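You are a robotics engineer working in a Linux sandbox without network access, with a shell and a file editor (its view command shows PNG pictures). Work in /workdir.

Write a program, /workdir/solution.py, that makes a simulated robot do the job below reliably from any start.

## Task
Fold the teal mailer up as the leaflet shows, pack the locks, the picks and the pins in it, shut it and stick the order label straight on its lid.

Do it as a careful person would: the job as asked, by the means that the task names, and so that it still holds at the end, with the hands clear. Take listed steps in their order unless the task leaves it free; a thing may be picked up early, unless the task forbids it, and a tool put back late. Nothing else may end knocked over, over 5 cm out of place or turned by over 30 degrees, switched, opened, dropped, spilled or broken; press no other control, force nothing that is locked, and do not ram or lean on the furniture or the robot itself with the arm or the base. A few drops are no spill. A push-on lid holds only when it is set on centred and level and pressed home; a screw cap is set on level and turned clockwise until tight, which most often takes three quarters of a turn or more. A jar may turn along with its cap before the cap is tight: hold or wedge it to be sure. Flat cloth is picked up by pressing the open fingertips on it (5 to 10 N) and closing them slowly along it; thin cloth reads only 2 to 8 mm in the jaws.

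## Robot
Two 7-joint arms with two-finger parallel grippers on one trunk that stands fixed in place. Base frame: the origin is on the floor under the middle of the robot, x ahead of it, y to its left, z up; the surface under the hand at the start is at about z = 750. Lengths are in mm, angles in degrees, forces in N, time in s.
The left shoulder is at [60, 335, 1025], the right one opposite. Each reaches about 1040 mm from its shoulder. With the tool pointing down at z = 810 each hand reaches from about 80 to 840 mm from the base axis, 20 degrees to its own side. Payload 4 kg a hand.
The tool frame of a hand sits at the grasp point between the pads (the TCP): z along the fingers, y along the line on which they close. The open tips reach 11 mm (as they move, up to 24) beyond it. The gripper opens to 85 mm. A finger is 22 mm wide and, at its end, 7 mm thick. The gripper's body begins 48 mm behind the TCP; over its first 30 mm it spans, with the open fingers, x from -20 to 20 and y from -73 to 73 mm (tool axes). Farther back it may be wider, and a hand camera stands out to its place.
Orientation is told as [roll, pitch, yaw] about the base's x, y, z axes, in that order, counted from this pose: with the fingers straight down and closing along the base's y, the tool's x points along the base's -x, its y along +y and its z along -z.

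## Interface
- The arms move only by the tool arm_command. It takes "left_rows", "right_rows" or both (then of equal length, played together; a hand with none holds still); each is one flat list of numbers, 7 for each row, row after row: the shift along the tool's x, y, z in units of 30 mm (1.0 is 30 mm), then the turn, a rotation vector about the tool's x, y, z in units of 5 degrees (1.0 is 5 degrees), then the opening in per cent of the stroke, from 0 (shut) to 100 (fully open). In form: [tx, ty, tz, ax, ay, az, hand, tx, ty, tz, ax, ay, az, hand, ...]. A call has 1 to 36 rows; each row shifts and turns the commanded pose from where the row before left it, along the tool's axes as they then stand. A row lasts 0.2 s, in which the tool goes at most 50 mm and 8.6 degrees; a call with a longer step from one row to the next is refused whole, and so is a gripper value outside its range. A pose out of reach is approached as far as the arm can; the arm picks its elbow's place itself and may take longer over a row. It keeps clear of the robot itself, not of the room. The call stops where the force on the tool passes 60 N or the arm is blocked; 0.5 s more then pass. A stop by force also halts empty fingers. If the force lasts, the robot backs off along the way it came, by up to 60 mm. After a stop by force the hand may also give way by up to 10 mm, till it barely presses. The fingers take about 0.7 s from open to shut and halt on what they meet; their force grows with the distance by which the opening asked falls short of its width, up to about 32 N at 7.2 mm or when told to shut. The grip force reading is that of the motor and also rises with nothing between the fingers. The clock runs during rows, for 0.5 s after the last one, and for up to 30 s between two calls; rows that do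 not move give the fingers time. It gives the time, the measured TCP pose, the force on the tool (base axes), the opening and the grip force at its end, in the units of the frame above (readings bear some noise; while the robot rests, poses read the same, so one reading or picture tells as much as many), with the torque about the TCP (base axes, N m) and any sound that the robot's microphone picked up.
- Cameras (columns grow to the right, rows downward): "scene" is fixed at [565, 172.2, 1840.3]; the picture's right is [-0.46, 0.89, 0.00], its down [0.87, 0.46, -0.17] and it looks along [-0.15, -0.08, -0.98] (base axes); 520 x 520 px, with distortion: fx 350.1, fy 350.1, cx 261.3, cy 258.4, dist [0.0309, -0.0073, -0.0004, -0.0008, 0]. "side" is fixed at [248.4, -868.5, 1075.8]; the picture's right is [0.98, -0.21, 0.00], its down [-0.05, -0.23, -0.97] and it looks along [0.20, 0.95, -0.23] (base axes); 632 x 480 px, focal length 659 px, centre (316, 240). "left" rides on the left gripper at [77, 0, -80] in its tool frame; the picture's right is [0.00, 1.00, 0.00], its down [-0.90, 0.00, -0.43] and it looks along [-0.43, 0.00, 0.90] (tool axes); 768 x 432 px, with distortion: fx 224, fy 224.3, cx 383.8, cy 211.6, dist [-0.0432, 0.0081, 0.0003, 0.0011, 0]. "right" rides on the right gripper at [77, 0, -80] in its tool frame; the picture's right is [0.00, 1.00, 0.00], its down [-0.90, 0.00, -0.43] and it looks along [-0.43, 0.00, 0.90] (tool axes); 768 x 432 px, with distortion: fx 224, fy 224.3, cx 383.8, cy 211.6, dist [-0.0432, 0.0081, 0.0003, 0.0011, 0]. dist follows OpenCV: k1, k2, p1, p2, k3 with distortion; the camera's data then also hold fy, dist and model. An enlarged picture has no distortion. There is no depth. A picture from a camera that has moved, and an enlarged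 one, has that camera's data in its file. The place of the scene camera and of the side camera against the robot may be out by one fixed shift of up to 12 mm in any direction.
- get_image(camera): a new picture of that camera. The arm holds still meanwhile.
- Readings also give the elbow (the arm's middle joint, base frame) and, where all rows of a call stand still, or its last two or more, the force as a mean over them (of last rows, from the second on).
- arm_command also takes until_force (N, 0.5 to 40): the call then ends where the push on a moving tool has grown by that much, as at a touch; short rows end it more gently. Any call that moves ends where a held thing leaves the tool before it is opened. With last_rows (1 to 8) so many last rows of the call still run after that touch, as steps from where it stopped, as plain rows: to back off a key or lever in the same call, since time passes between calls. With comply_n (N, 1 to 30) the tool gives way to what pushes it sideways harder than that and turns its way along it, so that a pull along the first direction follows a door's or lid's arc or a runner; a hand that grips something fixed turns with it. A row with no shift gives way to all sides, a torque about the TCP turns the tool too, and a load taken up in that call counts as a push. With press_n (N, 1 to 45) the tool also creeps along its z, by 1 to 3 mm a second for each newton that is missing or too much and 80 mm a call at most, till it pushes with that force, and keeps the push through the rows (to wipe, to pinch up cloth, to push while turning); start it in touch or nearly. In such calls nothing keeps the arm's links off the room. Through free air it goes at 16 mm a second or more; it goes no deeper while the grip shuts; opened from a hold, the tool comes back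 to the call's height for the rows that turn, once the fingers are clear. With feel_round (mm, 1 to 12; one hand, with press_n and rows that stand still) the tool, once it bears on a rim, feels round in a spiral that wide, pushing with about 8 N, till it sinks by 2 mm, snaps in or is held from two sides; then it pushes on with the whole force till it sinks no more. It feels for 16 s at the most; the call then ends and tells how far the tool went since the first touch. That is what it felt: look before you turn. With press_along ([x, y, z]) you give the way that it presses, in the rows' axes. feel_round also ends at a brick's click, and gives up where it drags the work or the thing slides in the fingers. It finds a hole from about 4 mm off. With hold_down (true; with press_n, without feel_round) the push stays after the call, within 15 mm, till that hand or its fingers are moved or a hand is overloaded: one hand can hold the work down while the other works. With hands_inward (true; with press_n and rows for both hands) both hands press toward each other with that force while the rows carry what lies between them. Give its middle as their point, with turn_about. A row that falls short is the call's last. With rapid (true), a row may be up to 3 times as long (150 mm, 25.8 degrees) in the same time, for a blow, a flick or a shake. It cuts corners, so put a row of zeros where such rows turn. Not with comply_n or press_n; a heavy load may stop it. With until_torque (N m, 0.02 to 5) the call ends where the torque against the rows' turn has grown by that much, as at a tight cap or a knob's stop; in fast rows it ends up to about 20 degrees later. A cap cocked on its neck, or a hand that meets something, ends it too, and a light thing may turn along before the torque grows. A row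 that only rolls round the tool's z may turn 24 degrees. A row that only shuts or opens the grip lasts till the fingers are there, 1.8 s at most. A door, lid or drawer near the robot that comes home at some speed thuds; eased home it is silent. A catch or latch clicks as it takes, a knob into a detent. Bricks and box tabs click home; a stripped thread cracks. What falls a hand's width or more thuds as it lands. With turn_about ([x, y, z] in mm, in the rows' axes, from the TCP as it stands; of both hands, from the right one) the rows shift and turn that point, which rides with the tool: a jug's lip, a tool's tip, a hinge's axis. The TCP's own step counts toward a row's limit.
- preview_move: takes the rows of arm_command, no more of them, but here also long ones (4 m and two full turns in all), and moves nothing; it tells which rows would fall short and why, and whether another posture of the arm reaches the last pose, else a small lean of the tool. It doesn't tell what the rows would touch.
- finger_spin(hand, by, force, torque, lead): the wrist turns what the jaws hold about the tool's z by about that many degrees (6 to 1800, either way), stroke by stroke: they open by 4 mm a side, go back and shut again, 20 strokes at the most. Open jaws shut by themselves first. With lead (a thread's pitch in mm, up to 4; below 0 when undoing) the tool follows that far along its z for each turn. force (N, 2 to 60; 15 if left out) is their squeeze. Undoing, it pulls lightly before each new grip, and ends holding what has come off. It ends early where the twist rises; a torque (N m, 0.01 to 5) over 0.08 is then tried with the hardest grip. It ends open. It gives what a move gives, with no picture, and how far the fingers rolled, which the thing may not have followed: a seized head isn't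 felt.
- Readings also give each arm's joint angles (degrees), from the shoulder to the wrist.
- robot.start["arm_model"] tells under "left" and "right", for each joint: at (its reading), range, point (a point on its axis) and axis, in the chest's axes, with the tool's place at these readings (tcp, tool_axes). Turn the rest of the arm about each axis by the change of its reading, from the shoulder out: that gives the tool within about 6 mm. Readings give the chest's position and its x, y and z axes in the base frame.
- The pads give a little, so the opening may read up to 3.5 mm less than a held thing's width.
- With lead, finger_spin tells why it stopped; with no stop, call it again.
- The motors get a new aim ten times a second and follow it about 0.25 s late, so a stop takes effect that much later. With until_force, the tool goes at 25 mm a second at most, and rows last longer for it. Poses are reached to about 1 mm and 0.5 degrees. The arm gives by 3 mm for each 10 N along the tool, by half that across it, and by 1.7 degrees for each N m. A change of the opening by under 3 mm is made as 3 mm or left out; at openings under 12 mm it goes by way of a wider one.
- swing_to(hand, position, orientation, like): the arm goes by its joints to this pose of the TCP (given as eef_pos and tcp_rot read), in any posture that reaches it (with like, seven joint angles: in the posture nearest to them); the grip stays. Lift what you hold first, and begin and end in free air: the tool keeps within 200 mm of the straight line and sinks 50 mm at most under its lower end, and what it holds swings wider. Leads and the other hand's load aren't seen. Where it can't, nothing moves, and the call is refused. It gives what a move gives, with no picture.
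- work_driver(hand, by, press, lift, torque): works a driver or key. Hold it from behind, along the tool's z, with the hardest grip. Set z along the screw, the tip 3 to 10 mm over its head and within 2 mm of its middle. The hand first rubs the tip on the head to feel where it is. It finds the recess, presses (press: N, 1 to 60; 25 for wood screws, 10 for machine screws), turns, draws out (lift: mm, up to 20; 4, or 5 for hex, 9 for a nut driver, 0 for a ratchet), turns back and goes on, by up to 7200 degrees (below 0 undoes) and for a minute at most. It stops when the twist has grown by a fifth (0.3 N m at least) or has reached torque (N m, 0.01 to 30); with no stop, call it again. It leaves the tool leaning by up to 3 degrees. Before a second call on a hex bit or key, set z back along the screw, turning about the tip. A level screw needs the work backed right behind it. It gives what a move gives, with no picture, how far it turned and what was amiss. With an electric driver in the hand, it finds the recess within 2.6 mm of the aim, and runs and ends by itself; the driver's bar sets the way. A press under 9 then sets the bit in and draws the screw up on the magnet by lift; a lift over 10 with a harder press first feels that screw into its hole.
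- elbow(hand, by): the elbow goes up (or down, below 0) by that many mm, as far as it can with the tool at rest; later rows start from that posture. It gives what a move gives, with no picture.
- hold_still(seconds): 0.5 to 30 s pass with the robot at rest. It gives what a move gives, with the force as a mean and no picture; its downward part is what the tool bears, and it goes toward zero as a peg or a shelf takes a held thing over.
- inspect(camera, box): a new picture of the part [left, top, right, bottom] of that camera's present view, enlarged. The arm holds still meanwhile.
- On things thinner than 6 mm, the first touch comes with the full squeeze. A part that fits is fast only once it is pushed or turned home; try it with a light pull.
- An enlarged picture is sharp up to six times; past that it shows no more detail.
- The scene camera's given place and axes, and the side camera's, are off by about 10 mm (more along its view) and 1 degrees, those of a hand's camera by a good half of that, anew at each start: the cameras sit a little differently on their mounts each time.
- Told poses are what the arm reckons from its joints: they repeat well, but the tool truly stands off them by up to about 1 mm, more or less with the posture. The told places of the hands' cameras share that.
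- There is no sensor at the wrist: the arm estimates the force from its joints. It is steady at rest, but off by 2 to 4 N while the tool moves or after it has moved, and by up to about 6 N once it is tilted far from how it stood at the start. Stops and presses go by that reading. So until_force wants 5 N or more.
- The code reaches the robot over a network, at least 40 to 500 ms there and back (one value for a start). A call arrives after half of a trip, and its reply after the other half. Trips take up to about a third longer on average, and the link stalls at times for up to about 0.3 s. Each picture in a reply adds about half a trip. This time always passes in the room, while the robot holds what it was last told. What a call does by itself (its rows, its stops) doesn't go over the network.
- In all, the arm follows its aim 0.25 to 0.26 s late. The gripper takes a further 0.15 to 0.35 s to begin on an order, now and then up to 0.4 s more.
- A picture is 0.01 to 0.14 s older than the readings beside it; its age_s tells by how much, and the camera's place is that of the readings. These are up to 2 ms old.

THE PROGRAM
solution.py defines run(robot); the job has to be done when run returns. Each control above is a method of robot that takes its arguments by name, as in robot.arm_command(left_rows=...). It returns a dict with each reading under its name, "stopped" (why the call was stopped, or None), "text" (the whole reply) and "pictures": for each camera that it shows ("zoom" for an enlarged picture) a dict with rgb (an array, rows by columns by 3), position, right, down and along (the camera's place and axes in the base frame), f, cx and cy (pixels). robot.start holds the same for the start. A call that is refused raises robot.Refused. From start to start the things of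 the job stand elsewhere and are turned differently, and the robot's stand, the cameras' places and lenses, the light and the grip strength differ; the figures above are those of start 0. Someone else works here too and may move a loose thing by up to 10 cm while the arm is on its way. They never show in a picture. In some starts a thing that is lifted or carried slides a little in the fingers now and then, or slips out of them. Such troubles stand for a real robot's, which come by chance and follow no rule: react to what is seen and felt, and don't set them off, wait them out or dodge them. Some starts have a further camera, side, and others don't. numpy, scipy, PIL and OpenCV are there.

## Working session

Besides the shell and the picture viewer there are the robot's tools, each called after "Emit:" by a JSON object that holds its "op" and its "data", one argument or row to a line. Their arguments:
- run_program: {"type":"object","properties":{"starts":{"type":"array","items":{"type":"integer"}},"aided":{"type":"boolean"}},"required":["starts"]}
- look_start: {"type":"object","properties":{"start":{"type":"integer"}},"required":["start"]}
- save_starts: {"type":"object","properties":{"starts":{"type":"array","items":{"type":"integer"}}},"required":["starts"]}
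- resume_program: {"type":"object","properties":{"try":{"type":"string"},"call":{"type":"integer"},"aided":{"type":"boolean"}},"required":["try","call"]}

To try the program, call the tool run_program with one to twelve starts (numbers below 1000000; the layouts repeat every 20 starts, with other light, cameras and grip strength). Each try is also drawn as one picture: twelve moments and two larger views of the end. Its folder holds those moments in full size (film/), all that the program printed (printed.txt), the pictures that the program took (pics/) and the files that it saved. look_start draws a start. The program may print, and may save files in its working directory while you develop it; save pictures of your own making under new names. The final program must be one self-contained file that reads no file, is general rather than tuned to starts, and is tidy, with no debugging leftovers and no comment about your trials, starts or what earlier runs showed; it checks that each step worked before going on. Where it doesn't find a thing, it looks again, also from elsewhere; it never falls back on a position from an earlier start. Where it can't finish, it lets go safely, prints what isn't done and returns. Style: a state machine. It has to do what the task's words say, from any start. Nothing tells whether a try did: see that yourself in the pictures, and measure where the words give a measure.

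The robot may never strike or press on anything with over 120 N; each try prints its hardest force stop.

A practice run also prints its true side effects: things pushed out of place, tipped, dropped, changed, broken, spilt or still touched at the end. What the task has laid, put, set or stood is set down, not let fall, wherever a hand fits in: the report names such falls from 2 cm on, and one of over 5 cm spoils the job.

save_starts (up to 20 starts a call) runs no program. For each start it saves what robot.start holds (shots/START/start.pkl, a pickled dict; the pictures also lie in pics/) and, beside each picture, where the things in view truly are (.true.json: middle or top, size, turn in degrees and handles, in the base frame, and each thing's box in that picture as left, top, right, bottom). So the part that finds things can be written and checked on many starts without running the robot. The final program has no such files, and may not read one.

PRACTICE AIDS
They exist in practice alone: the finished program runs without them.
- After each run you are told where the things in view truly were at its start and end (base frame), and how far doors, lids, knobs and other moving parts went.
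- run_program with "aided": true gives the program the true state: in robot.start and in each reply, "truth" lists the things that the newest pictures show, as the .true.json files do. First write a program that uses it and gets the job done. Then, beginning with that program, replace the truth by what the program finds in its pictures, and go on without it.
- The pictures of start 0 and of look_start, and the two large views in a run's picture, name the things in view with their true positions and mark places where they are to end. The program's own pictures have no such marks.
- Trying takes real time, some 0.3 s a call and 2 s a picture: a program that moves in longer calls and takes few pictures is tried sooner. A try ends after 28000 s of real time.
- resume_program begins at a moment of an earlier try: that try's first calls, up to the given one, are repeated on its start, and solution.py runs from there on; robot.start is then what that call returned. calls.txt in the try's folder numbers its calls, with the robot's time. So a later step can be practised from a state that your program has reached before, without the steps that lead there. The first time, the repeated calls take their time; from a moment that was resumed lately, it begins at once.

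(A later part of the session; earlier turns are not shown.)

```bash
cd /workdir; cat src/c_sight.py
```

```text
# ---------------------------------------------------------------- shapes

CARD = 2.7
HALF = CARD / 2
# A flat convex piece: its outline and, for a flap, its parent, a point of its crease and the way it points.
Panel = namedtuple("Panel", "outline parent crease outward", defaults=(None, None, None))


def mirrored(half):
    return half + [(-u, v) for u, v in reversed(half)]


def mailer_panels():
    """The die-cut blank as it lies flat."""
    panels = {
        "floor": Panel(mirrored([(88, -51.5), (88, 51.5)])),
        "front": Panel(mirrored([(85, -51.5), (85, -106.5)]), "floor", (0, -51.5), -V),
        "back": Panel(mirrored([(85, 51.5), (85, 107)]), "floor", (0, 51.5), V),
        "lid": Panel(mirrored([(77.5, 107), (77.5, 207)]), "back", (0, 107), V),
        "tuck": Panel(mirrored([(73, 207), (73, 234), (69, 246), (60, 254), (50, 256)]), "lid", (0, 207), V),
    }
    for side, name in HAND.items():
        def flap(outline, parent, crease):
            return Panel([(side * u, v) for u, v in outline], parent, (side * crease, 0), side * U)
        ear = [(85, 54.7), (85, 105), (108, 103.7), (133, 89), (133, 54.7)]
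        wing = [(77.5, 108.8), (93, 113.7), (110, 130.7), (123.5, 151.5), (123.5, 184.5), (77.5, 200.5)]
        panels[name + " front ear"] = flap([(u, -v) for u, v in ear], "front", 85)
        panels[name + " back ear"] = flap(ear, "back", 85)
        panels[name + " wing"] = flap(wing, "lid", 77.5)
        panels[name + " outer"] = flap([(88, -53.5), (88, 53.5), (143.4, 53.5), (143.4, -53.5)], "floor", 88)
        panels[name + " top"] = flap([(143.4, -49.3), (143.4, 49.3), (150, 49.3), (150, -49.3)], name + " outer", 143.4)
        panels[name + " inner"] = flap([(150, -49.2), (150, 49.2), (204, 46), (204, -46)], name + " top", 150)
    return panels


def block_panels(length, width, height):
    """The top of a block and its four sides, hung from the top's edges."""
    a, b = length / 2, width / 2
    panels = {"top": Panel(mirrored([(a, -b), (a, b)]))}
    for sign in (-1, 1):
        panels[f"end{sign}"] = Panel([(sign * u, v) for u, v in ((a, -b), (a, b), (a + height, b), (a + height, -b))],
                                     "top", (sign * a, 0), sign * U)
        panels[f"side{sign}"] = Panel(mirrored([(a, sign * b), (a, sign * (b + height))]), "top", (0, sign * b), sign * V)
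    return panels


class Thing:
    """Hinged panels of one colour. The state holds x, y, z, yaw, pitch and the angle of each flap."""

    def __init__(self, name, colour, panels, thickness=0.0, spacing=8.0, folded=0.0):
        self.name, self.colour, self.panels, self.thickness = name, colour, panels, thickness
        self.state = dict(x=0.0, y=0.0, z=BENCH_Z, yaw=0.0, pitch=0.0, **{key: folded for key in list(panels)[1:]})
        self.corners = {key: np.pad(np.array(panel.outline, float), ((0, 0), (0, 1))) for key, panel in panels.items()}
        self.rims = {key: self.rim(corners, spacing) for key, corners in self.corners.items()}

    @staticmethod
    def rim(corners, spacing):
        """Points along an outline, clear of its corners, with the direction of the edge and its outward normal."""
        samples = []
        for a, b in zip(corners, np.roll(corners, -1, 0)):
            length, along = np.linalg.norm(b - a), unit(b - a)
            normal = np.cross(along, W)
            normal *= np.sign(normal @ (a - corners.mean(0)))
            count = max(1, round((length - 8) / spacing))
            samples += [(a + along * (4 + (length - 8) * (i + 0.5) / count), along, normal) for i in range(count)]
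        return np.array(samples).transpose(1, 0, 2)

    @property
    def frame(self):
        return Frame(*(self.state[key] for key in ("x", "y", "z", "yaw")))

    @frame.setter
    def frame(self, frame):
        self.state.update(zip(("x", "y", "z", "yaw"), (*frame.origin, frame.yaw)))

    def placements(self, state):
        """Rotation and offset that take each panel from the flat drawing to the base frame."""
        placed = {}
        for key, panel in self.panels.items():
            if panel.parent is None:
                placed[key] = (turn(W, state["yaw"]) @ turn(V, state["pitch"]),
                               vec(state["x"], state["y"], state["z"] + self.thickness / 2))
            else:
                axes, offset = placed[panel.parent]
                fold, crease = turn(np.cross(panel.outward, W), state[key]), vec(*panel.crease, 0)
                placed[key] = axes @ fold, offset + axes @ (crease - fold @ crease)
        return placed

    def silhouette(self, view):
        """The rim points that the view shows against the background.

        Returns for each its panel, its place on that panel and the outward normal in the picture."""
        faces, found = [], []
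        for key, (axes, offset) in self.placements(self.state).items():
            middle = offset + axes @ self.corners[key].mean(0)
            face = W * math.copysign(self.thickness / 2, axes[:, 2] @ (view.position - middle))
            faces.append(view.ideal(offset + (self.corners[key] + face) @ axes.T))
            points, along, normals = self.rims[key]
            placed = offset + (points + face) @ axes.T
            outward = view.normals(view.ideal, placed, along @ axes.T, normals @ axes.T)
            found.append((np.full(len(points), key), points + face, view.ideal(placed) + 3 * outward,
                          view.normals(view.project, placed, along @ axes.T, normals @ axes.T), view.shows(placed)))
        keys, points, beyond, normals, keep = map(np.concatenate, zip(*found))
        for face in faces:
            edges, offsets = np.roll(face, -1, 0) - face, beyond[:, None] - face
            sides = edges[:, 0] * offsets[..., 1] - edges[:, 1] * offsets[..., 0]
            keep &= ~((sides > 0).all(1) | (sides < 0).all(1))
        return keys[keep], points[keep], normals[keep]

    def cover(self, view):
        """Which pixels of the view's half-size picture the thing covers."""
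        mask = np.zeros(view.evidence(self.colour).shape, np.uint8)
        for key, (axes, offset) in self.placements(self.state).items():
            corners = (view.ideal(offset + self.corners[key] @ axes.T) + view.centre) / 2
            cv2.fillConvexPoly(mask, np.round(np.clip(corners, -4000, 4000) * 8).astype(np.int32), 1, shift=3)
        return mask > 0

    def place(self, state, keys, points):
        placed = np.empty_like(points)
        for key, (axes, offset) in self.placements(state).items():
            mine = keys == key
            placed[mine] = offset + points[mine] @ axes.T
        return placed


# ---------------------------------------------------------------- sight

def colour_map(rgb, colour):
    """How strongly each pixel has the colour, whatever its brightness."""
    r, g, b = rgb.transpose(2, 0, 1)
    if colour == "bright":
        return np.log(rgb.mean(2) + 12) / 2.2
    excess = {"teal": lambda: np.minimum(g, b) - r - abs(g - b) / 2,
              "not teal": lambda: r + abs(g - b) / 2 - np.minimum(g, b),
              "red": lambda: r - np.maximum(g, b) - abs(g - b) / 2,
              "blue": lambda: 1.3 * (b - np.maximum(r, g)),
              "yellow": lambda: np.minimum(r, g) - b - abs(r - g) / 2}[colour]()
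    return excess / (rgb.max(2) + 25)


class View:
    """One picture, with its camera's place and the error of that camera's mount (shift, then turn)."""

    def __init__(self, picture, mount):
        self.rgb, self.mount, self.maps = np.asarray(picture["rgb"], np.float32), mount, {}
        self.position = vec(*picture["position"])
        self.axes = np.array([picture[key] for key in ("right", "down", "along")], float)
        self.focal = vec(picture["f"], picture.get("fy", picture["f"]))
        self.centre = vec(picture["cx"], picture["cy"]) - 0.5
        self.lens = picture.get("dist", [0.0] * 5)

    def ideal(self, points):
        """Pixel offsets from the centre as a lens without distortion would give them."""
        seen = ((points - self.position) @ self.axes.T - self.mount[:3]) @ spin(np.radians(self.mount[3:]))
        return self.focal * seen[..., :2] / np.maximum(seen[..., 2:], 1.0)

    def project(self, points):
        return self.distorted(self.ideal(points))

    def distorted(self, offsets):
        x, y = np.moveaxis(np.clip(offsets / self.focal, -3, 3), -1, 0)
        k1, k2, p1, p2, k3 = self.lens
        r2 = x * x + y * y
        radial = 1 + r2 * (k1 + r2 * (k2 + r2 * k3))
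        return self.centre + self.focal * np.stack([x * radial + 2 * p1 * x * y + p2 * (r2 + 2 * x * x),
                                                    y * radial + 2 * p2 * x * y + p1 * (r2 + 2 * y * y)], -1)

    def shows(self, points):
        pixels = self.project(points)
        inside = (pixels > 4).all(-1) & (pixels < vec(*self.rgb.shape[1::-1]) - 5).all(-1)
        return inside & (np.abs(self.ideal(points) / self.focal) < 2.2).all(-1)

    @staticmethod
    def normals(projection, points, along, outward):
        at = projection(points)
        normals = (projection(points + along) - at)[:, ::-1] * (1, -1)
        normals *= np.where(((projection(points + outward) - at) * normals).sum(1) < 0, -1, 1)[:, None]
        return normals / (np.linalg.norm(normals, axis=1, keepdims=True) + 1e-9)

    def sample(self, colour, pixels):
        if colour not in self.maps:
            self.maps[colour] = cv2.GaussianBlur(colour_map(self.rgb, colour), (0, 0), 0.7)
        flat = pixels.reshape(-1, 2).astype(np.float32)
        grid = np.pad(flat, ((0, -len(flat) % 1024), (0, 0))).reshape(-1, 1024, 2)
        values = cv2.remap(self.maps[colour], grid, None, cv2.INTER_LINEAR, borderMode=cv2.BORDER_REPLICATE)
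        return values.ravel()[:len(flat)].reshape(pixels.shape[:-1])

    def evidence(self, colour):
        """A half-size picture without distortion: +1 on the colour, -1 off it, 0 where it is too dark to tell."""
        if (colour, "evidence") not in self.maps:
            height, width = self.rgb.shape[:2]
            flat = np.stack(np.meshgrid(np.arange(0, width, 2), np.arange(0, height, 2)), -1) - self.centre
            pixels = self.distorted(flat)
            lit = self.sample("bright", pixels) > math.log(40) / 2.2
            self.maps[colour, "evidence"] = np.where(self.sample(colour, pixels) > 0.22, 1.0, -1.0 * lit)
        return self.maps[colour, "evidence"]

    def edges(self, colour, pixels, normals, reach):
        """Where the colour ends along each normal within so many pixels, and whether it does."""
        steps = np.arange(-reach - 2, reach + 2.1, 0.5)
        profile = self.sample(colour, pixels[:, None] + steps[:, None] * normals[:, None])
        fall = profile[:, :-6] - profile[:, 6:]
        best = fall[:, 1:-1].argmax(1) + 1
        before, peak, after = (fall[np.arange(len(fall)), best + k] for k in (-1, 0, 1))
        offset = steps[best + 3] + 0.25 * (before - after) / np.minimum(before - 2 * peak + after, -1e-6)
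        return pixels + offset[:, None] * normals, (peak > 0.16) & (peak >= before) & (peak >= after)


Match = namedtuple("Match", "view keys points normals targets")


class Sight:
    """Finds things by fitting their silhouettes to the edges in pictures."""

    def __init__(self, robot):
        self.robot = robot
        self.mounts = {camera: np.zeros(6) for camera in ("left", "right", "scene")}

    def view(self, camera, reply=None):
        reply = reply or self.robot.get_image(camera=camera)
        return View(reply["pictures"][camera], self.mounts[camera])

    @staticmethod
    def matches(thing, views, reach):
        """Pairs silhouette points with nearby edges; also tells how many points there were."""
        found, total = [], 0
        for view in views:
            keys, points, normals = thing.silhouette(view)
            if len(keys):
                targets, good = view.edges(thing.colour, view.project(thing.place(thing.state, keys, points)), normals, reach)
                found.append(Match(view, keys[good], points[good], normals[good], targets[good]))
                total += len(keys)
        return found, total

    @staticmethod
    def misses(thing, state, matches):
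        return np.concatenate([((m.view.project(thing.place(state, m.keys, m.points)) - m.targets) * m.normals).sum(1)
                               for m in matches] + [np.zeros(0)])

    def fit(self, thing, views, doubts, reaches=(6, 3, 2), cameras=()):
        """Adjusts the parts of the state named in doubts, and the mounts of the cameras, to the views.

        Returns the share of the silhouette that then lies on an edge."""
        names = list(doubts)
        start = np.concatenate([[thing.state[name] for name in names], [0.0], np.zeros(6 * len(cameras))])
        spread = np.concatenate([[doubts[name] for name in names], [0.4], np.tile([6, 6, 6, 0.7, 0.7, 0.7], len(cameras))])
        values = start.copy()
        for index, camera in enumerate(cameras):
            values[len(names) + 1 + 6 * index:][:6] = self.mounts[camera]

        def adopt(trial):
            thing.state.update(zip(names, map(float, trial)))
            for number, name in enumerate(cameras):
                self.mounts[name][:] = trial[len(names) + 1 + 6 * number:][:6]

        for reach in reaches:
            matches, _ = self.matches(thing, views, reach)

            def residuals(trial):
                adopt(trial)
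                miss = self.misses(thing, thing.state, matches) + trial[len(names)]
                softened = np.sign(miss) * np.sqrt(np.log1p((miss / (0.3 * reach)) ** 2)) * 0.3 * reach
                return np.concatenate([softened, (trial - start) / spread])

            values = least_squares(residuals, values, x_scale=spread, max_nfev=12).x
            adopt(values)
        matches, total = self.matches(thing, views, 2)
        return np.sum(np.abs(self.misses(thing, thing.state, matches) + values[len(names)]) < 1.2) / max(total, 1)

    @staticmethod
    def scan(thing, views, name, values, expected):
        """Sets one angle to the value at which the thing best covers its colour; in doubt, near the expected one."""
        def merit(value):
            thing.state[name] = value
            return sum(view.evidence(thing.colour)[thing.cover(view)].sum() for view in views) - 0.5 * abs(value - expected)
        thing.state[name] = float(max(values, key=merit))

    @staticmethod
    def search(thing, views, radius, turns, step, pivot=(0, 0, 0)):
        """Moves the thing to the shift and turn about the pivot at which most of its outline has an edge."""
        pivot = thing.frame.to_base(pivot)
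        span = np.arange(-radius, radius + 0.1, step)
        shifts = np.stack(np.meshgrid(span, span, [0.0]), -1).reshape(-1, 3)
        scores = np.zeros((len(turns), len(shifts)))
        for view in views:
            keys, points, normals = thing.silhouette(view)
            if not len(keys):
                continue
            pick = slice(None, None, len(keys) // 70 + 1)
            placed = thing.place(thing.state, keys[pick], points[pick])
            # The shift along the bench that moves each point outward in the picture.
            outward = np.stack([((view.project(placed + axis) - view.project(placed)) * normals[pick]).sum(1)
                                for axis in (U, V, np.zeros(3))], 1)
            outward *= step / (np.linalg.norm(outward, axis=1, keepdims=True) + 1e-9)
            for index, by in enumerate(turns):
                inner, outer = (view.sample(thing.colour, view.project(
                    pivot + (placed + way * outward - pivot) @ turn(W, by).T + shifts[:, None])) for way in (-1, 1))
                scores[index] += np.clip(inner - outer, -0.35, 0.35).mean(1)
        index, place = np.unravel_index(scores.argmax(), scores.shape)
        frame = thing.frame
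        thing.frame = Frame(*(pivot + turn(W, turns[index]) @ (frame.origin - pivot) + shifts[place]), frame.yaw + turns[index])

    @staticmethod
    def patches(views, colour, z):
        """A 4 mm grid of points on a level plane over the bench, and which of them a view shows in the colour."""
        grid = np.stack(np.meshgrid(np.arange(120, 900, 4), np.arange(-750, 900, 4), [z]), -1)[:, :, 0]
        seen = np.any([view.shows(grid) & (view.sample(colour, view.project(grid)) > 0.3) for view in views], 0)
        return grid, seen.astype(np.float32)

    def densest(self, views, colour, z):
        """The point of the bench around which the views show most of the colour."""
        grid, seen = self.patches(views, colour, z)
        return grid.reshape(-1, 3)[cv2.GaussianBlur(seen, (0, 0), 20).argmax()]

    def blobs(self, view, colour, z):
        """The middles of lone patches of the colour that have about the size of the goods, the likeliest first."""
        grid, seen = self.patches([view], colour, z)
        merit = cv2.GaussianBlur(seen, (0, 0), 3) - 1.5 * cv2.GaussianBlur(seen, (0, 0), 10)
        peaks = (merit > 0.12) & (merit == cv2.dilate(merit, np.ones((11, 11), np.uint8)))
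        return grid[peaks][np.argsort(-merit[peaks])][:4]
```

```bash
cd /workdir; cat src/d_job.py src/z_run.py
```

```text
# ---------------------------------------------------------------- the job

AHEAD = -90.0  # yaw of a frame whose v axis points away from the robot
BLANK_MIDDLE = vec(0, 74, 0)
WALL_V, WALL_U, WALL_HEIGHT = 51.5, 85.3, 55.5
LABEL_TO_BLANK = vec(-322, 62, 0)  # from the label on its feeder to where the blank's middle has room all round
FEEDER_HEIGHT, BOARD_HEIGHT = 75.0, 9.0
# Colour, size and place (u) in the box of each of the goods.
GOODS = {"locks": ("blue", (58, 36, 16), -47), "picks": ("red", (56, 38, 16), 39), "pins": ("yellow", (60, 32, 16), -5)}
EASY_X = 440.0  # how far ahead of the robot both arms reach all round the mailer

# A hand's hold on the mailer and its way out (both in the base frame), and the angles that flaps then spring to.
Hold = namedtuple("Hold", "aim way_out springs")


def under(edge):
    """Where the fingertips go to carry a raised edge on their side."""
    return vec(edge[0], edge[1], max(edge[2] - 14, 4))


def resting(axes):
    """The height of the fingertips' middle when they rest on flat card."""
    return CARD + half_breadth(axes, W)


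class Worker:
    """What all steps share: the arms, the eyes and what is known of the mailer."""

    def __init__(self, robot):
        self.robot, self.arms, self.sight = robot, Arms(robot), Sight(robot)
        self.box = Thing("mailer", "teal", mailer_panels(), CARD)
        self.label = Thing("label", "bright", {"face": Panel(mirrored([(45, -33), (45, 33)]))}, spacing=4)
        self.goods = {name: Thing(name, colour, block_panels(*size), spacing=4, folded=-90.0)
                      for name, (colour, size, _) in GOODS.items()}
        self.holds, self.loads = {}, {}  # loads: where a hand took the thing that it carries
        self.attempt, self.place = 0, None

    def move(self, routes, step=MAX_SHIFT):
        self.arms.move(self.box.frame, routes, step)

    def fly(self, aims, height=110):
        self.arms.fly(self.box.frame, aims, height)

    def tip(self, side):
        return self.box.frame.to_local(self.arms.now(side).tip)

    def angle(self, flap):
        return self.box.state[flap]

    def keep(self, side, aim, way_out, **springs):
        frame = self.box.frame
        self.holds[side] = Hold(frame.aim_to_base(aim), [frame.aim_to_base(step) for step in way_out], springs)

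    def held(self, side):
        return self.box.frame.aim_to_local(self.holds[side].aim)

    def let_go(self, side):
        if side in self.holds:
            hold = self.holds.pop(side)
            self.box.state.update(hold.springs)
            self.arms.move(BASE, {side: hold.way_out}, 20)

    def check_grip(self, side, what, low=1.0, high=7.0):
        if not low < self.arms.reading(side, "opening") < high:
            raise Setback(f"the fingers do not hold the {what}")

    def slide(self, side, aim, shift):
        """Slides the mailer over the bench with the hand that presses or grips it at the aim."""
        if np.linalg.norm(shift) > 5:
            self.move({side: [aim, shifted(aim, shift)]}, 10)
            self.box.frame = self.box.frame.moved(shift)

    def feel(self, side, aim, others=None):
        """Pushes the fingertips on what should be at the aim and returns how far off it really is."""
        offset, pushed = np.zeros(3), np.abs(aim.push) > 0.1
        for _ in range(4):
            self.move({side: [shifted(aim, offset)], **(others or {})}, 4)
            miss = (self.tip(side) - aim.tip - offset) * pushed
            offset = offset + miss
            if np.linalg.norm(offset) > 7:
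                break
            if np.abs(miss).max() < 0.6:
                return offset
        raise Setback("the fingers did not meet the card where it was seen")

    def look(self, height=150):
        """Pictures from the free hands, which go up beside the mailer for that."""
        stances = {side: Aim(vec(165 * side, -40, height), leaning(35 * side, 0, -side * U), STROKE)
                   for side in HAND if side not in self.holds and side not in self.loads}
        self.arms.fly(Frame(*self.box.frame.origin, AHEAD), stances, height)
        return [self.sight.view(HAND[side]) for side in stances]

    def observe(self, expected=None):
        """Finds the mailer anew, and the angles of the flaps that should now stand about as expected."""
        box, expected = self.box, expected or {}
        box.state.update(expected)
        bent = {flap: 4 for flap in list(box.panels)[1:] if abs(box.state[flap]) > 3}
        doubts = {"x": 5, "y": 5, "yaw": 3, **bent, **dict.fromkeys(expected, 8)}
        before, views = dict(box.state), self.look()
        for radius, swing in ((0, 0), (30, 20), (130, 48)):
            box.state.update(before)
            if radius:
                self.sight.search(box, views, radius, np.arange(-swing, swing + 1, 4), 3 + radius / 40)
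            for flap, angle in [*expected.items()] * 2:
                self.sight.scan(box, views, flap, np.arange(min(angle - 30, 0), max(angle + 50, 100), 5), angle)
            if self.sight.fit(box, views, doubts, (8, 4, 2)) > 0.45:
                return
        box.state.update(before)
        raise Setback("the mailer is not in sight")

    def check(self, flap, low, high):
        if not low <= self.angle(flap) <= high:
            raise Setback(f"the {flap} flap stands at {self.angle(flap):.0f} degrees")


class Finder(Worker):
    """Finding the blank and the label, and putting the blank where it can be worked on."""

    def find_blank(self):
        """Fits the flat blank to views from several sides, which also shows how the cameras sit on the hands."""
        pictures = self.robot.start if self.attempt == 0 else self.robot.get_image(camera="scene")
        views = [self.sight.view(camera, pictures) for camera in self.sight.mounts if camera in pictures["pictures"]]
        middle = Frame(*self.sight.densest(views, "teal", BENCH_Z), AHEAD)
        self.arms.unwind(320)
        views = []
        for u, v, w, lean, camera in ((150, 0, 240 + 30 * self.attempt, 0, V), (130, -30, 140, 0, U), (150, -30, 120, 35, -U)):
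            self.arms.fly(middle, {side: Aim(vec(u * side, v, w), leaning(lean * side, 0, camera * (side, 1, 1)), STROKE)
                                   for side in HAND}, w)
            views += [self.sight.view(hand) for hand in HAND.values()]
        self.box.frame = Frame(*self.sight.densest(views[:2], "teal", BENCH_Z), AHEAD).moved(-45 * V)
        turns = np.arange(-48, 49, 4) if self.attempt == 0 else np.arange(-180, 180, 4)
        self.sight.search(self.box, views[:2], 70, turns, 7, 45 * V)
        if self.sight.fit(self.box, views, {"x": 20, "y": 20, "yaw": 10}, (12, 6, 3, 2), HAND.values()) < 0.55:
            raise Setback("the blank is not in sight")

    def find_label(self):
        """Looks for the label on its feeder, to the right of the blank."""
        middle = Frame(*self.box.frame.to_base(BLANK_MIDDLE), AHEAD)
        self.label.frame = middle.moved(FEEDER_HEIGHT * W - LABEL_TO_BLANK + 30 * U)
        self.locate_label(90 + 50 * self.attempt)
        self.place = Frame(*self.label.frame.origin[:2], BENCH_Z, self.label.frame.yaw).moved(LABEL_TO_BLANK - BLANK_MIDDLE)

    def locate_label(self, radius):
        frame, views = self.label.frame, []
        for u, lean in ((-20, 10), (110, 45)):
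            self.arms.fly(frame, {RIGHT: Aim(vec(u + 50, 10, 30 + radius / 2), leaning(lean, 0, -U), STROKE)}, 150)
            views.append(self.sight.view("right"))
        self.sight.search(self.label, views, radius, np.arange(-9, 10, 3), 3)
        if self.sight.fit(self.label, views, {"x": 5, "y": 5, "z": 0.5, "yaw": 4}) < 0.5:
            self.label.frame = frame
            raise Setback("the label is not in sight")

    def square_up(self):
        """Drags the blank to its working place with two fingers pressed on it."""
        upright = leaning(0, 0, V)
        finger = aims_with(upright)
        for _ in range(5):
            self.observe()
            start = self.box.frame
            shift = start.to_local(self.place.to_base(BLANK_MIDDLE)) - BLANK_MIDDLE
            twist = wrap(self.place.yaw - start.yaw)
            if np.linalg.norm(shift) < 6 and abs(twist) < 2:
                return
            self.fly({side: finger(110 * side, 30, 20) for side in HAND}, 60)
            pressed = {side: finger(110 * side, 30, resting(upright), 0, 0, -10) for side in HAND}
            self.move({side: [pressed[side]] for side in HAND}, 6)
            frames = [start.moved(BLANK_MIDDLE + shift * t, twist * t).moved(-BLANK_MIDDLE) for t in np.linspace(0, 1, 7)]
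            self.arms.move(BASE, {side: [frame.aim_to_base(pressed[side]) for frame in frames] for side in HAND}, 8)
            self.box.frame = frames[-1]
            self.move({side: [finger(110 * side, 30, 30)] for side in HAND}, 15)
        raise Setback("the blank does not follow the fingers")


class Job(Labeller):
    """The state machine: each state does one step and checks it; a setback repeats it or an earlier one."""

    ATTEMPTS = 4

    def __init__(self, robot):
        super().__init__(robot)
        self.states = {
            "find the blank": self.find_blank,
            "find the label": self.find_label,
            "square the blank up": self.square_up,
            "fold the front wall": self.fold_front,
            "crease the lid": self.crease_lid,
            "fold the back wall": self.fold_back,
            "fold the right ears": partial(self.fold_ears, RIGHT),
            "fold the left ears": partial(self.fold_ears, LEFT),
            "raise the left side": partial(self.raise_side, LEFT),
            "raise the right side": partial(self.raise_side, RIGHT),
            "roll the right side": partial(self.roll_side, RIGHT),
            "roll the left side": partial(self.roll_side, LEFT),
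            "make room": self.make_room,
            **{f"pack the {name}": partial(self.pack, name) for name in GOODS},
            "crease the tuck": self.crease_tuck,
            "crease the wings": self.crease_wings,
            "shut the lid": self.shut_lid,
            "fetch the label": self.fetch_label,
            "lay the label": self.lay_label,
            "press the label down": self.press_label,
        }
        self.state = next(iter(self.states))

    def put_back(self, side):
        """Sets a carried thing down where it was taken."""
        aim = self.loads.pop(side)
        self.arms.fly(BASE, {side: aim}, 100)
        self.arms.move(BASE, {side: [regapped(aim, aim.gap + 20), drawn_back(regapped(aim, aim.gap + 20), 70)]}, 20)

    def free_hands(self, for_good=False):
        """Takes both hands off the mailer without dragging it along; only the label stays in the hand for another go."""
        for side in sorted(HAND, key=lambda side: side in self.holds):
            try:
                if side in self.holds:
                    self.let_go(side)
                elif side not in self.loads:
                    now = self.arms.now(side)
                    grips = now.gap > self.arms.poses[side].gap + 1
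                    loose = regapped(now, min(now.gap + 25, STROKE)) if grips else now
                    self.arms.move(BASE, {side: [loose, drawn_back(loose, 70 * (now.tip[2] < BENCH_Z + 140))]}, 20)
                elif side == LEFT or for_good:
                    self.put_back(side)
            except (Setback, self.robot.Refused) as trouble:
                print(f"While freeing the {HAND[side]} hand: {trouble}")

    def recover(self):
        self.free_hands()
        if self.place is not None:
            self.observe({flap: self.angle(flap) for flap in list(self.box.panels)[1:]})

    def run(self):
        order, setbacks, troubled = [*self.states, None], Counter(), False
        while self.state and setbacks[self.state] < self.ATTEMPTS:
            self.attempt = setbacks[self.state]
            try:
                if troubled:
                    self.recover()
                self.states[self.state]()
                self.state, troubled = order[order.index(self.state) + 1], False
            except (Setback, self.robot.Refused) as trouble:
                print(f"Setback in '{self.state}': {trouble}")
                redo = getattr(trouble, "redo", None) or self.state
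                setbacks.update({self.state, redo})
                self.state, troubled = redo, True
        if self.state:
            self.free_hands(for_good=True)
            print("Not done:", ", ".join(order[order.index(self.state):-1]))
        else:
            print("The mailer is folded, packed, shut and labelled.")


def run(robot):
    Job(robot).run()
```

```bash
cd /workdir; cat src/e_fold.py
```

```text
class Folder(Finder):
    """Folding the blank up into an open box."""

    def lift_edge(self, side, axes, touch, inward, force, holder):
        """Jams the fingertips against a flap's cut edge and rises with it, while the other hand holds the blank.

        touch(angle) is the fingertips' place when the flap stands at that angle. Let go,
        the flap stays up a little; the fingers end on the bench, ready to get under it."""
        force *= 1 + 0.25 * self.attempt
        braced = {-side: [pushing(holder, holder.push - force * inward)]}
        offset = self.feel(side, Aim(touch(0) - 6 * inward, axes, 0, -3 * W))
        offset += self.feel(side, Aim(touch(0) + offset, axes, 0, force * inward - 3 * W), braced)
        rising = [Aim(touch(angle) + offset, axes, 0,
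                      force * inward + W * ramp(angle, (0, -3), (3, force / 4), (20, 0), (45, -3))) for angle in range(0, 46, 3)]
        self.move({side: rising, **braced}, 4)
        outside = touch(0) + offset - 8 * inward
        self.move({side: [Aim(outside + W * touch(45)[2], axes), Aim(outside + 3 * W, axes)], -side: [holder]}, 12)

    def fold_front(self):
        """Raises the front wall and bends it well over, so that it springs back to upright."""
        flat, upright = leaning(-40, 0, -U), leaning(0, 1, -V)
        holder, finger, low = aims_with(flat), aims_with(upright), resting(flat)

        def touch(angle):
            return vec(22, -WALL_V - 11 - 55 * cos(angle) - HALF * sin(angle), 53 * sin(angle))

        def behind(angle):
            if angle <= 90:
                return finger(*under(touch(angle)))
            force = ramp(angle, (134, 4), (144, 14))
            return finger(22, -WALL_V - 11 - HALF * sin(angle) - 42 * cos(angle), HALF - HALF * cos(angle) + 42 * sin(angle),
                          0, force * sin(angle), force * cos(angle))

        if self.angle("front") < 10:
            self.fly({LEFT: holder(30, -5, 25), RIGHT: finger(22, -124, 20)})
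            self.move({LEFT: [holder(30, -5, low, 0, 0, -35)]}, 8)
            self.lift_edge(RIGHT, upright, touch, V, 13, holder(30, -5, low, 0, 0, -35))
            self.move({LEFT: [holder(30, -5, 20), holder(0, 32, 20)]}, 20)
        else:
            self.fly({LEFT: holder(0, 32, 20), RIGHT: finger(22, -125, 5)})
        self.move({LEFT: [holder(0, 32, low), holder(0, 32, low, 0, -3, -30)]}, 10)
        self.move({RIGHT: [behind(angle) for angle in (*range(15, 136, 8), 138, 141, 144, 147, 150, 152)]}, 10)
        self.arms.wait(5 + 3 * self.attempt)
        self.move({RIGHT: [behind(angle) for angle in range(142, 64, -15)] + [finger(22, -110, 90)]}, 20)
        self.slide(LEFT, holder(0, 32, low, 0, 0, -12),
                   V * min(max(self.place.origin[0] - 55, EASY_X) - self.box.frame.origin[0], 0))
        self.move({LEFT: [holder(0, 32, 20), holder(-100, 32, 150)]})
        self.observe({"front": 88, "left front ear": -28, "right front ear": -28})
        self.check("front", 78, 110)

    def hold_floor(self):
        """Presses the floor to the bench with the right hand."""
        if RIGHT not in self.holds:
            axes = leaning(10, 0, U)
            aim = Aim(vec(-15, -1, resting(axes)), axes)
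            self.fly({RIGHT: shifted(aim, 15 * W)})
            self.keep(RIGHT, pushing(aim, -30 * W), [shifted(aim, 20 * W), shifted(aim, vec(60, -10, 130))])
            self.move({RIGHT: [self.held(RIGHT)]}, 8)

    def crease_lid(self):
        """Lifts the lid by its left wing and pushes it upright, which leaves it standing open enough to be gripped."""
        outward = unit([-0.33, 0.944, 0])
        upright = leaning(*-outward[:2], outward)

        def touch(angle):
            return vec(-97, 107 + 87.3 * cos(angle) + HALF * sin(angle), 85 * sin(angle)) + 11 * outward

        def behind(angle):
            return Aim(under(touch(angle)), leaning(-ramp(angle, (25, 0), (70, 20)), 0, outward))

        self.hold_floor()
        self.fly({LEFT: Aim(touch(0) + 7 * outward + 15 * W, upright)})
        if self.angle("lid") < 8:
            self.lift_edge(LEFT, upright, touch, -outward, 9, self.held(RIGHT))
        self.move({LEFT: [behind(angle) for angle in range(0, 105, 8)]}, 12)
        self.move({LEFT: [behind(80), behind(60), shifted(behind(50), vec(-20, 20, 80))]}, 25)
        self.observe({"lid": 45})
        self.check("lid", 25, 80)

    @staticmethod
    def on_lid(wall, lean, up=58.0, gap=0.0, push=(0, 0, 0)):
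        """The left hand's grip on the lid's edge, for a back wall at that angle and a lid leaning back by `lean`."""
        tilt = turn(U, -lean)
        hinge = vec(0, WALL_V + WALL_HEIGHT * cos(wall), HALF + WALL_HEIGHT * sin(wall))
        return Aim(hinge + tilt @ (-68, 0, up), tilt @ leaning(-45, 0, U), gap, vec(*push))

    def grip_lid(self, wall):
        """Gathers the lid upright in the closing jaws, presses it on its hinge and returns how far up it they are."""
        seen = self.on_lid(self.angle("back"), 90 - self.angle("back") - self.angle("lid")).tip + (-10, -3, 3)
        last = self.on_lid(wall, 0)

        def closing(share, gap):
            return self.on_lid(wall, wall / 2 * (1 - share), gap=gap)._replace(tip=seen + share * (last.tip - seen))

        self.fly({LEFT: drawn_back(shifted(closing(0, STROKE), -35 * U), 60)})
        self.move({LEFT: [closing(0, STROKE)]})
        self.move({LEFT: [closing(0.5, 55), closing(0.9, 23), closing(1, 14), last, last, last]}, 18)
        self.move({LEFT: [pushing(last, -20 * W)]}, 4)
        self.check_grip(LEFT, "lid")
        return 58 + self.tip(LEFT)[2] - last.tip[2]

    def keep_lid(self, lean, up):
        """Holds the back wall upright by the lid, which leans back out of the other hand's way."""
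        slack = partial(self.on_lid, 72, 52, up)
        self.keep(LEFT, self.on_lid(88, lean, up, push=(0, -1, -16)),
                  [self.on_lid(88, lean, up), slack(), slack(34), slack(60), shifted(slack(60), -80 * U)], back=70, lid=-30)
        self.box.state.update(back=88, lid=2 - lean)
        self.move({LEFT: [self.held(LEFT)]}, 12)

    def hold_lid(self):
        if LEFT not in self.holds:
            self.hold_front()
            self.keep_lid(40, self.grip_lid(88))
        self.let_go(RIGHT)

    def fold_back(self):
        """Grips the lid and uses it as a handle to raise the back wall and bend it well over."""
        def raising(wall):
            return self.on_lid(wall, ramp(wall, (first, 0), (first + 30, 0), (max(90, first + 40), 25), (135, 28)), up, push=(
                0, ramp(wall, (0, 0), (70, -3), (90, -4), (135, 2)), ramp(wall, (45, 1), (70, -8), (90, -18), (135, -15))))

        self.hold_floor()
        first = 0 if self.angle("back") < 25 else 88
        up = self.grip_lid(first)
        self.move({LEFT: [raising(wall) for wall in range(first + 2, 93, 9)]}, 10)
        self.let_go(RIGHT)
        self.move({LEFT: [raising(wall) for wall in (100, 110, 117, 123, 129, 133)]}, 10)
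        self.arms.wait(3 + 2 * self.attempt)
        self.move({LEFT: [self.on_lid(wall, lean, up, push=(0, 0, -16)) for wall, lean in ((120, 34), (105, 42))]}, 10)
        self.keep_lid(52, up)
        self.observe({"back": 88})
        self.check("back", 78, 100)

    def pinch(self, side, aim, way_in, down):
        """Comes down over a wall with open jaws, shuts them on it and keeps it pressed to the bench."""
        spread = aim._replace(gap=38)
        self.fly({side: shifted(spread, way_in)})
        self.move({side: [spread]}, 25)
        self.keep(side, pushing(aim, -down * W), [aim, regapped(aim, 38), shifted(spread, way_in)])
        self.move({side: [aim._replace(gap=21), aim, aim, aim, self.held(side)]}, 7)
        self.check_grip(side, "wall", high=13)

    def hold_front(self):
        if RIGHT not in self.holds:
            self.pinch(RIGHT, Aim(vec(45, -WALL_V, 20), leaning(12, 0, U)), vec(20, -4, 90), 4)
            self.box.state["front"] = 90

    def fold_ear(self, side, end):
        """Sweeps one ear of the front (end -1) or back (end +1) wall inward, far past square."""
        wall, lean, first = ("back", 40, 0) if end > 0 else ("front", 20, -25)
        axes = leaning(lean * side, 0, -end * side * U)
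        up = vec(0, end * cos(self.angle(wall)), sin(self.angle(wall)))
        inward, outward = end * np.cross(U, up), side * U
        root = vec(85 * side, WALL_V * end, HALF) + up * (5 + 11 * sin(lean))

        def behind(angle):
            away = outward * sin(angle) - inward * cos(angle)
            tip = root + 33 * (outward * cos(angle) + inward * sin(angle)) + away * (HALF + half_breadth(axes, away))
            return Aim(vec(*tip[:2], max(tip[2], 6 + 11 * sin(lean))), axes)

        start = shifted(behind(first), vec(4 * side, 16 * end, 0))
        self.fly({side: drawn_back(start, 110)})
        self.move({side: [start]})
        self.move({side: [behind(angle) for angle in np.linspace(first, 158, 14)]}, 14)
        self.arms.wait(3 + 2 * self.attempt)
        self.move({side: [behind(angle) for angle in (137, 116, 95, 75)] + [drawn_back(behind(75), 60)]}, 20)

    def fold_ears(self, side):
        """Folds both ears of a side in, while the other hand holds the box."""
        if side == RIGHT:
            self.hold_lid()
        else:
            self.hold_front()
            self.let_go(LEFT)
            self.observe({"back": 70, "lid": -30})
        ears = {1: HAND[side] + " back ear", -1: HAND[side] + " front ear"}
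        for end, ear in ears.items():
            if self.angle(ear) < 70:
                self.fold_ear(side, end)
        self.observe(dict.fromkeys(ears.values(), 86))
        for ear in ears.values():
            self.check(ear, 70, 135)

    def raise_side(self, side):
        """Lifts a side flap's end, then grips it and pulls the outer wall upright; it springs back part way."""
        outer, top, inner = (f"{HAND[side]} {part}" for part in ("outer", "top", "inner"))
        if side == LEFT:
            self.hold_front()
        else:
            self.hold_lid()
            self.observe()
        upright = leaning(-side, 0, -side * U)
        finger = aims_with(upright)

        def touch(angle):
            return vec(side * (158 + 57 * cos(angle) + HALF * sin(angle)), -25, 55 * sin(angle))

        def grip(u, w, gap=0):
            return Aim(vec(side * u, -12, w), leaning(0, 0, V), gap)

        def raising(wall, gap=0):
            return grip(88 + WALL_HEIGHT * cos(wall) + ramp(wall, (0, 4.6), (90, 0)), 26.5 + WALL_HEIGHT * sin(wall), gap)

        if self.angle(outer) < 25:
            self.fly({side: finger(221 * side, -25, 15)})
            if self.angle(outer) + self.angle(top) + self.angle(inner) < 12:
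                self.lift_edge(side, upright, touch, -side * U, 6, pushing(self.held(-side), -14 * W))
            self.move({side: [finger(*under(touch(angle))) for angle in range(0, 97, 12)]}, 14)
            self.move({side: [finger(205 * side, -25, 42), finger(205 * side, -25, 80)]})
            self.fly({side: grip(175, 80, 64)}, 80)
            self.move({side: [grip(175, 26, 64)]})
            self.move({side: [grip(160, 26, 38), grip(149, 26, 13), *[grip(148, 26)] * 3]}, 8)
            self.check_grip(side, "side flap")
            self.move({side: [raising(wall) for wall in range(10, 91, 10)]}, 11)
            self.move({side: [raising(70), raising(60, 42), raising(55, 60), grip(125, 115, 60)]}, 25)
            self.observe({outer: 42, top: 15, inner: 10})
        self.check(outer, 25, 80)

    def iron_side(self, side):
        """Bends a side flap over close to the wall's top and presses on that, so that both creases there give."""
        def finger(u, w, lean, inward=0, down=0):
            return Aim(vec(side * u, -12, w), leaning(side * lean, 0, V), 0, vec(-side * inward, 0, -down))

        self.fly({side: finger(190, 55, 25)}, 125)
        self.move({side: [finger(150, 48, 25), finger(115, 62, 25), finger(96, 68, 25)]}, 14)
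        self.move({side: [finger(*key) for key in ((87, 69, 20, 4, 3), (82, 66, 10, 4, 6), (81, 62, 0, 3, 12),
                                                   (81, 60, -6, 3, 22), (81, 58, -12, 3, 32))]}, 3)
        self.arms.wait(2)
        self.move({side: [finger(79, 62, -12), finger(95, 75, 0), finger(150, 120, 15)]}, 15)

    def lock_side(self, side):
        """Squeezes the doubled wall, strokes its tab down into the floor's slot and presses it home from above."""
        def astride(w, gap, force=0):
            return Aim(vec(side * WALL_U, -12, w), leaning(0, 0, V), gap, -force * W)

        self.move({side: [astride(15, 15), regapped(astride(15, 15), 7.5)]})
        self.move({side: [astride(9, 7.5, 20)]}, 3)
        low = astride(self.tip(side)[2], 7.5)
        self.move({side: [low, regapped(low, 38)]})
        self.move({side: [astride(80, 38), regapped(astride(80, 38), 0), astride(66, 0)]})
        self.move({side: [astride(58, 0, 30)]}, 4)
        self.move({side: [astride(90, 0)]})

    def roll_side(self, side):
        """Rolls a side flap over the ears and locks it. The jaws stay near the fold, so that both its creases bend."""
        outer, top, inner = (f"{HAND[side]} {part}" for part in ("outer", "top", "inner"))
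        if side == RIGHT:
            self.hold_lid()
        else:
            self.pinch(RIGHT, Aim(vec(WALL_U, -12, 28), leaning(0, 0, V)), 60 * W, 8)
            self.observe()

        def jaws(lean, gap, u, w):
            """Open jaws whose outer pad ends at u, w."""
            return Aim(vec(side * (u - gap / 2 * cos(lean)), -12, w + gap / 2 * sin(lean)), leaning(side * lean, 0, V), gap)

        self.iron_side(side)
        self.fly({side: jaws(30, 45, 215, 100)}, 120)
        self.move({side: [jaws(30, 45, 205, 50)]})
        self.move({side: [jaws(*key) for key in ((30, 45, 150, 48), (30, 45, 120, 47), (30, 45, 92, 46), (20, 42, 91, 40),
                                                 (10, 40, 91, 34), (0, 38, 91, 28), (0, 32, 91, 14), (0, 23, 92, 14), (0, 15, 91, 15))]}, 9)
        self.lock_side(side)
        self.let_go(-side)
        self.box.state.update({"back": 89, "front": 89, top: 90, inner: 90})
        self.observe({outer: 90, "lid": -30})
        if self.angle(outer) < 80:
            self.box.state.update({top: 45, inner: 55})
            raise Setback(f"the {HAND[side]} wall did not lock")

    def make_room(self):
        """Slides the box away from the leaflet's stand, and from the robot if it is too near for the lid."""
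        wanted = self.place.moved(vec(-50, np.clip(EASY_X - 30 - self.place.origin[0], -55, 55), 0))
        shift = self.box.frame.to_local(wanted.origin)
        if np.linalg.norm(shift) > 15:
            grip = Aim(vec(WALL_U, -12, 28), leaning(0, 0, V))
            self.pinch(RIGHT, grip, 60 * W, 0)
            self.slide(RIGHT, grip, shift)
            del self.holds[RIGHT]
            self.move({RIGHT: [regapped(grip, 38), shifted(regapped(grip, 38), 60 * W)]})
            self.observe()
```

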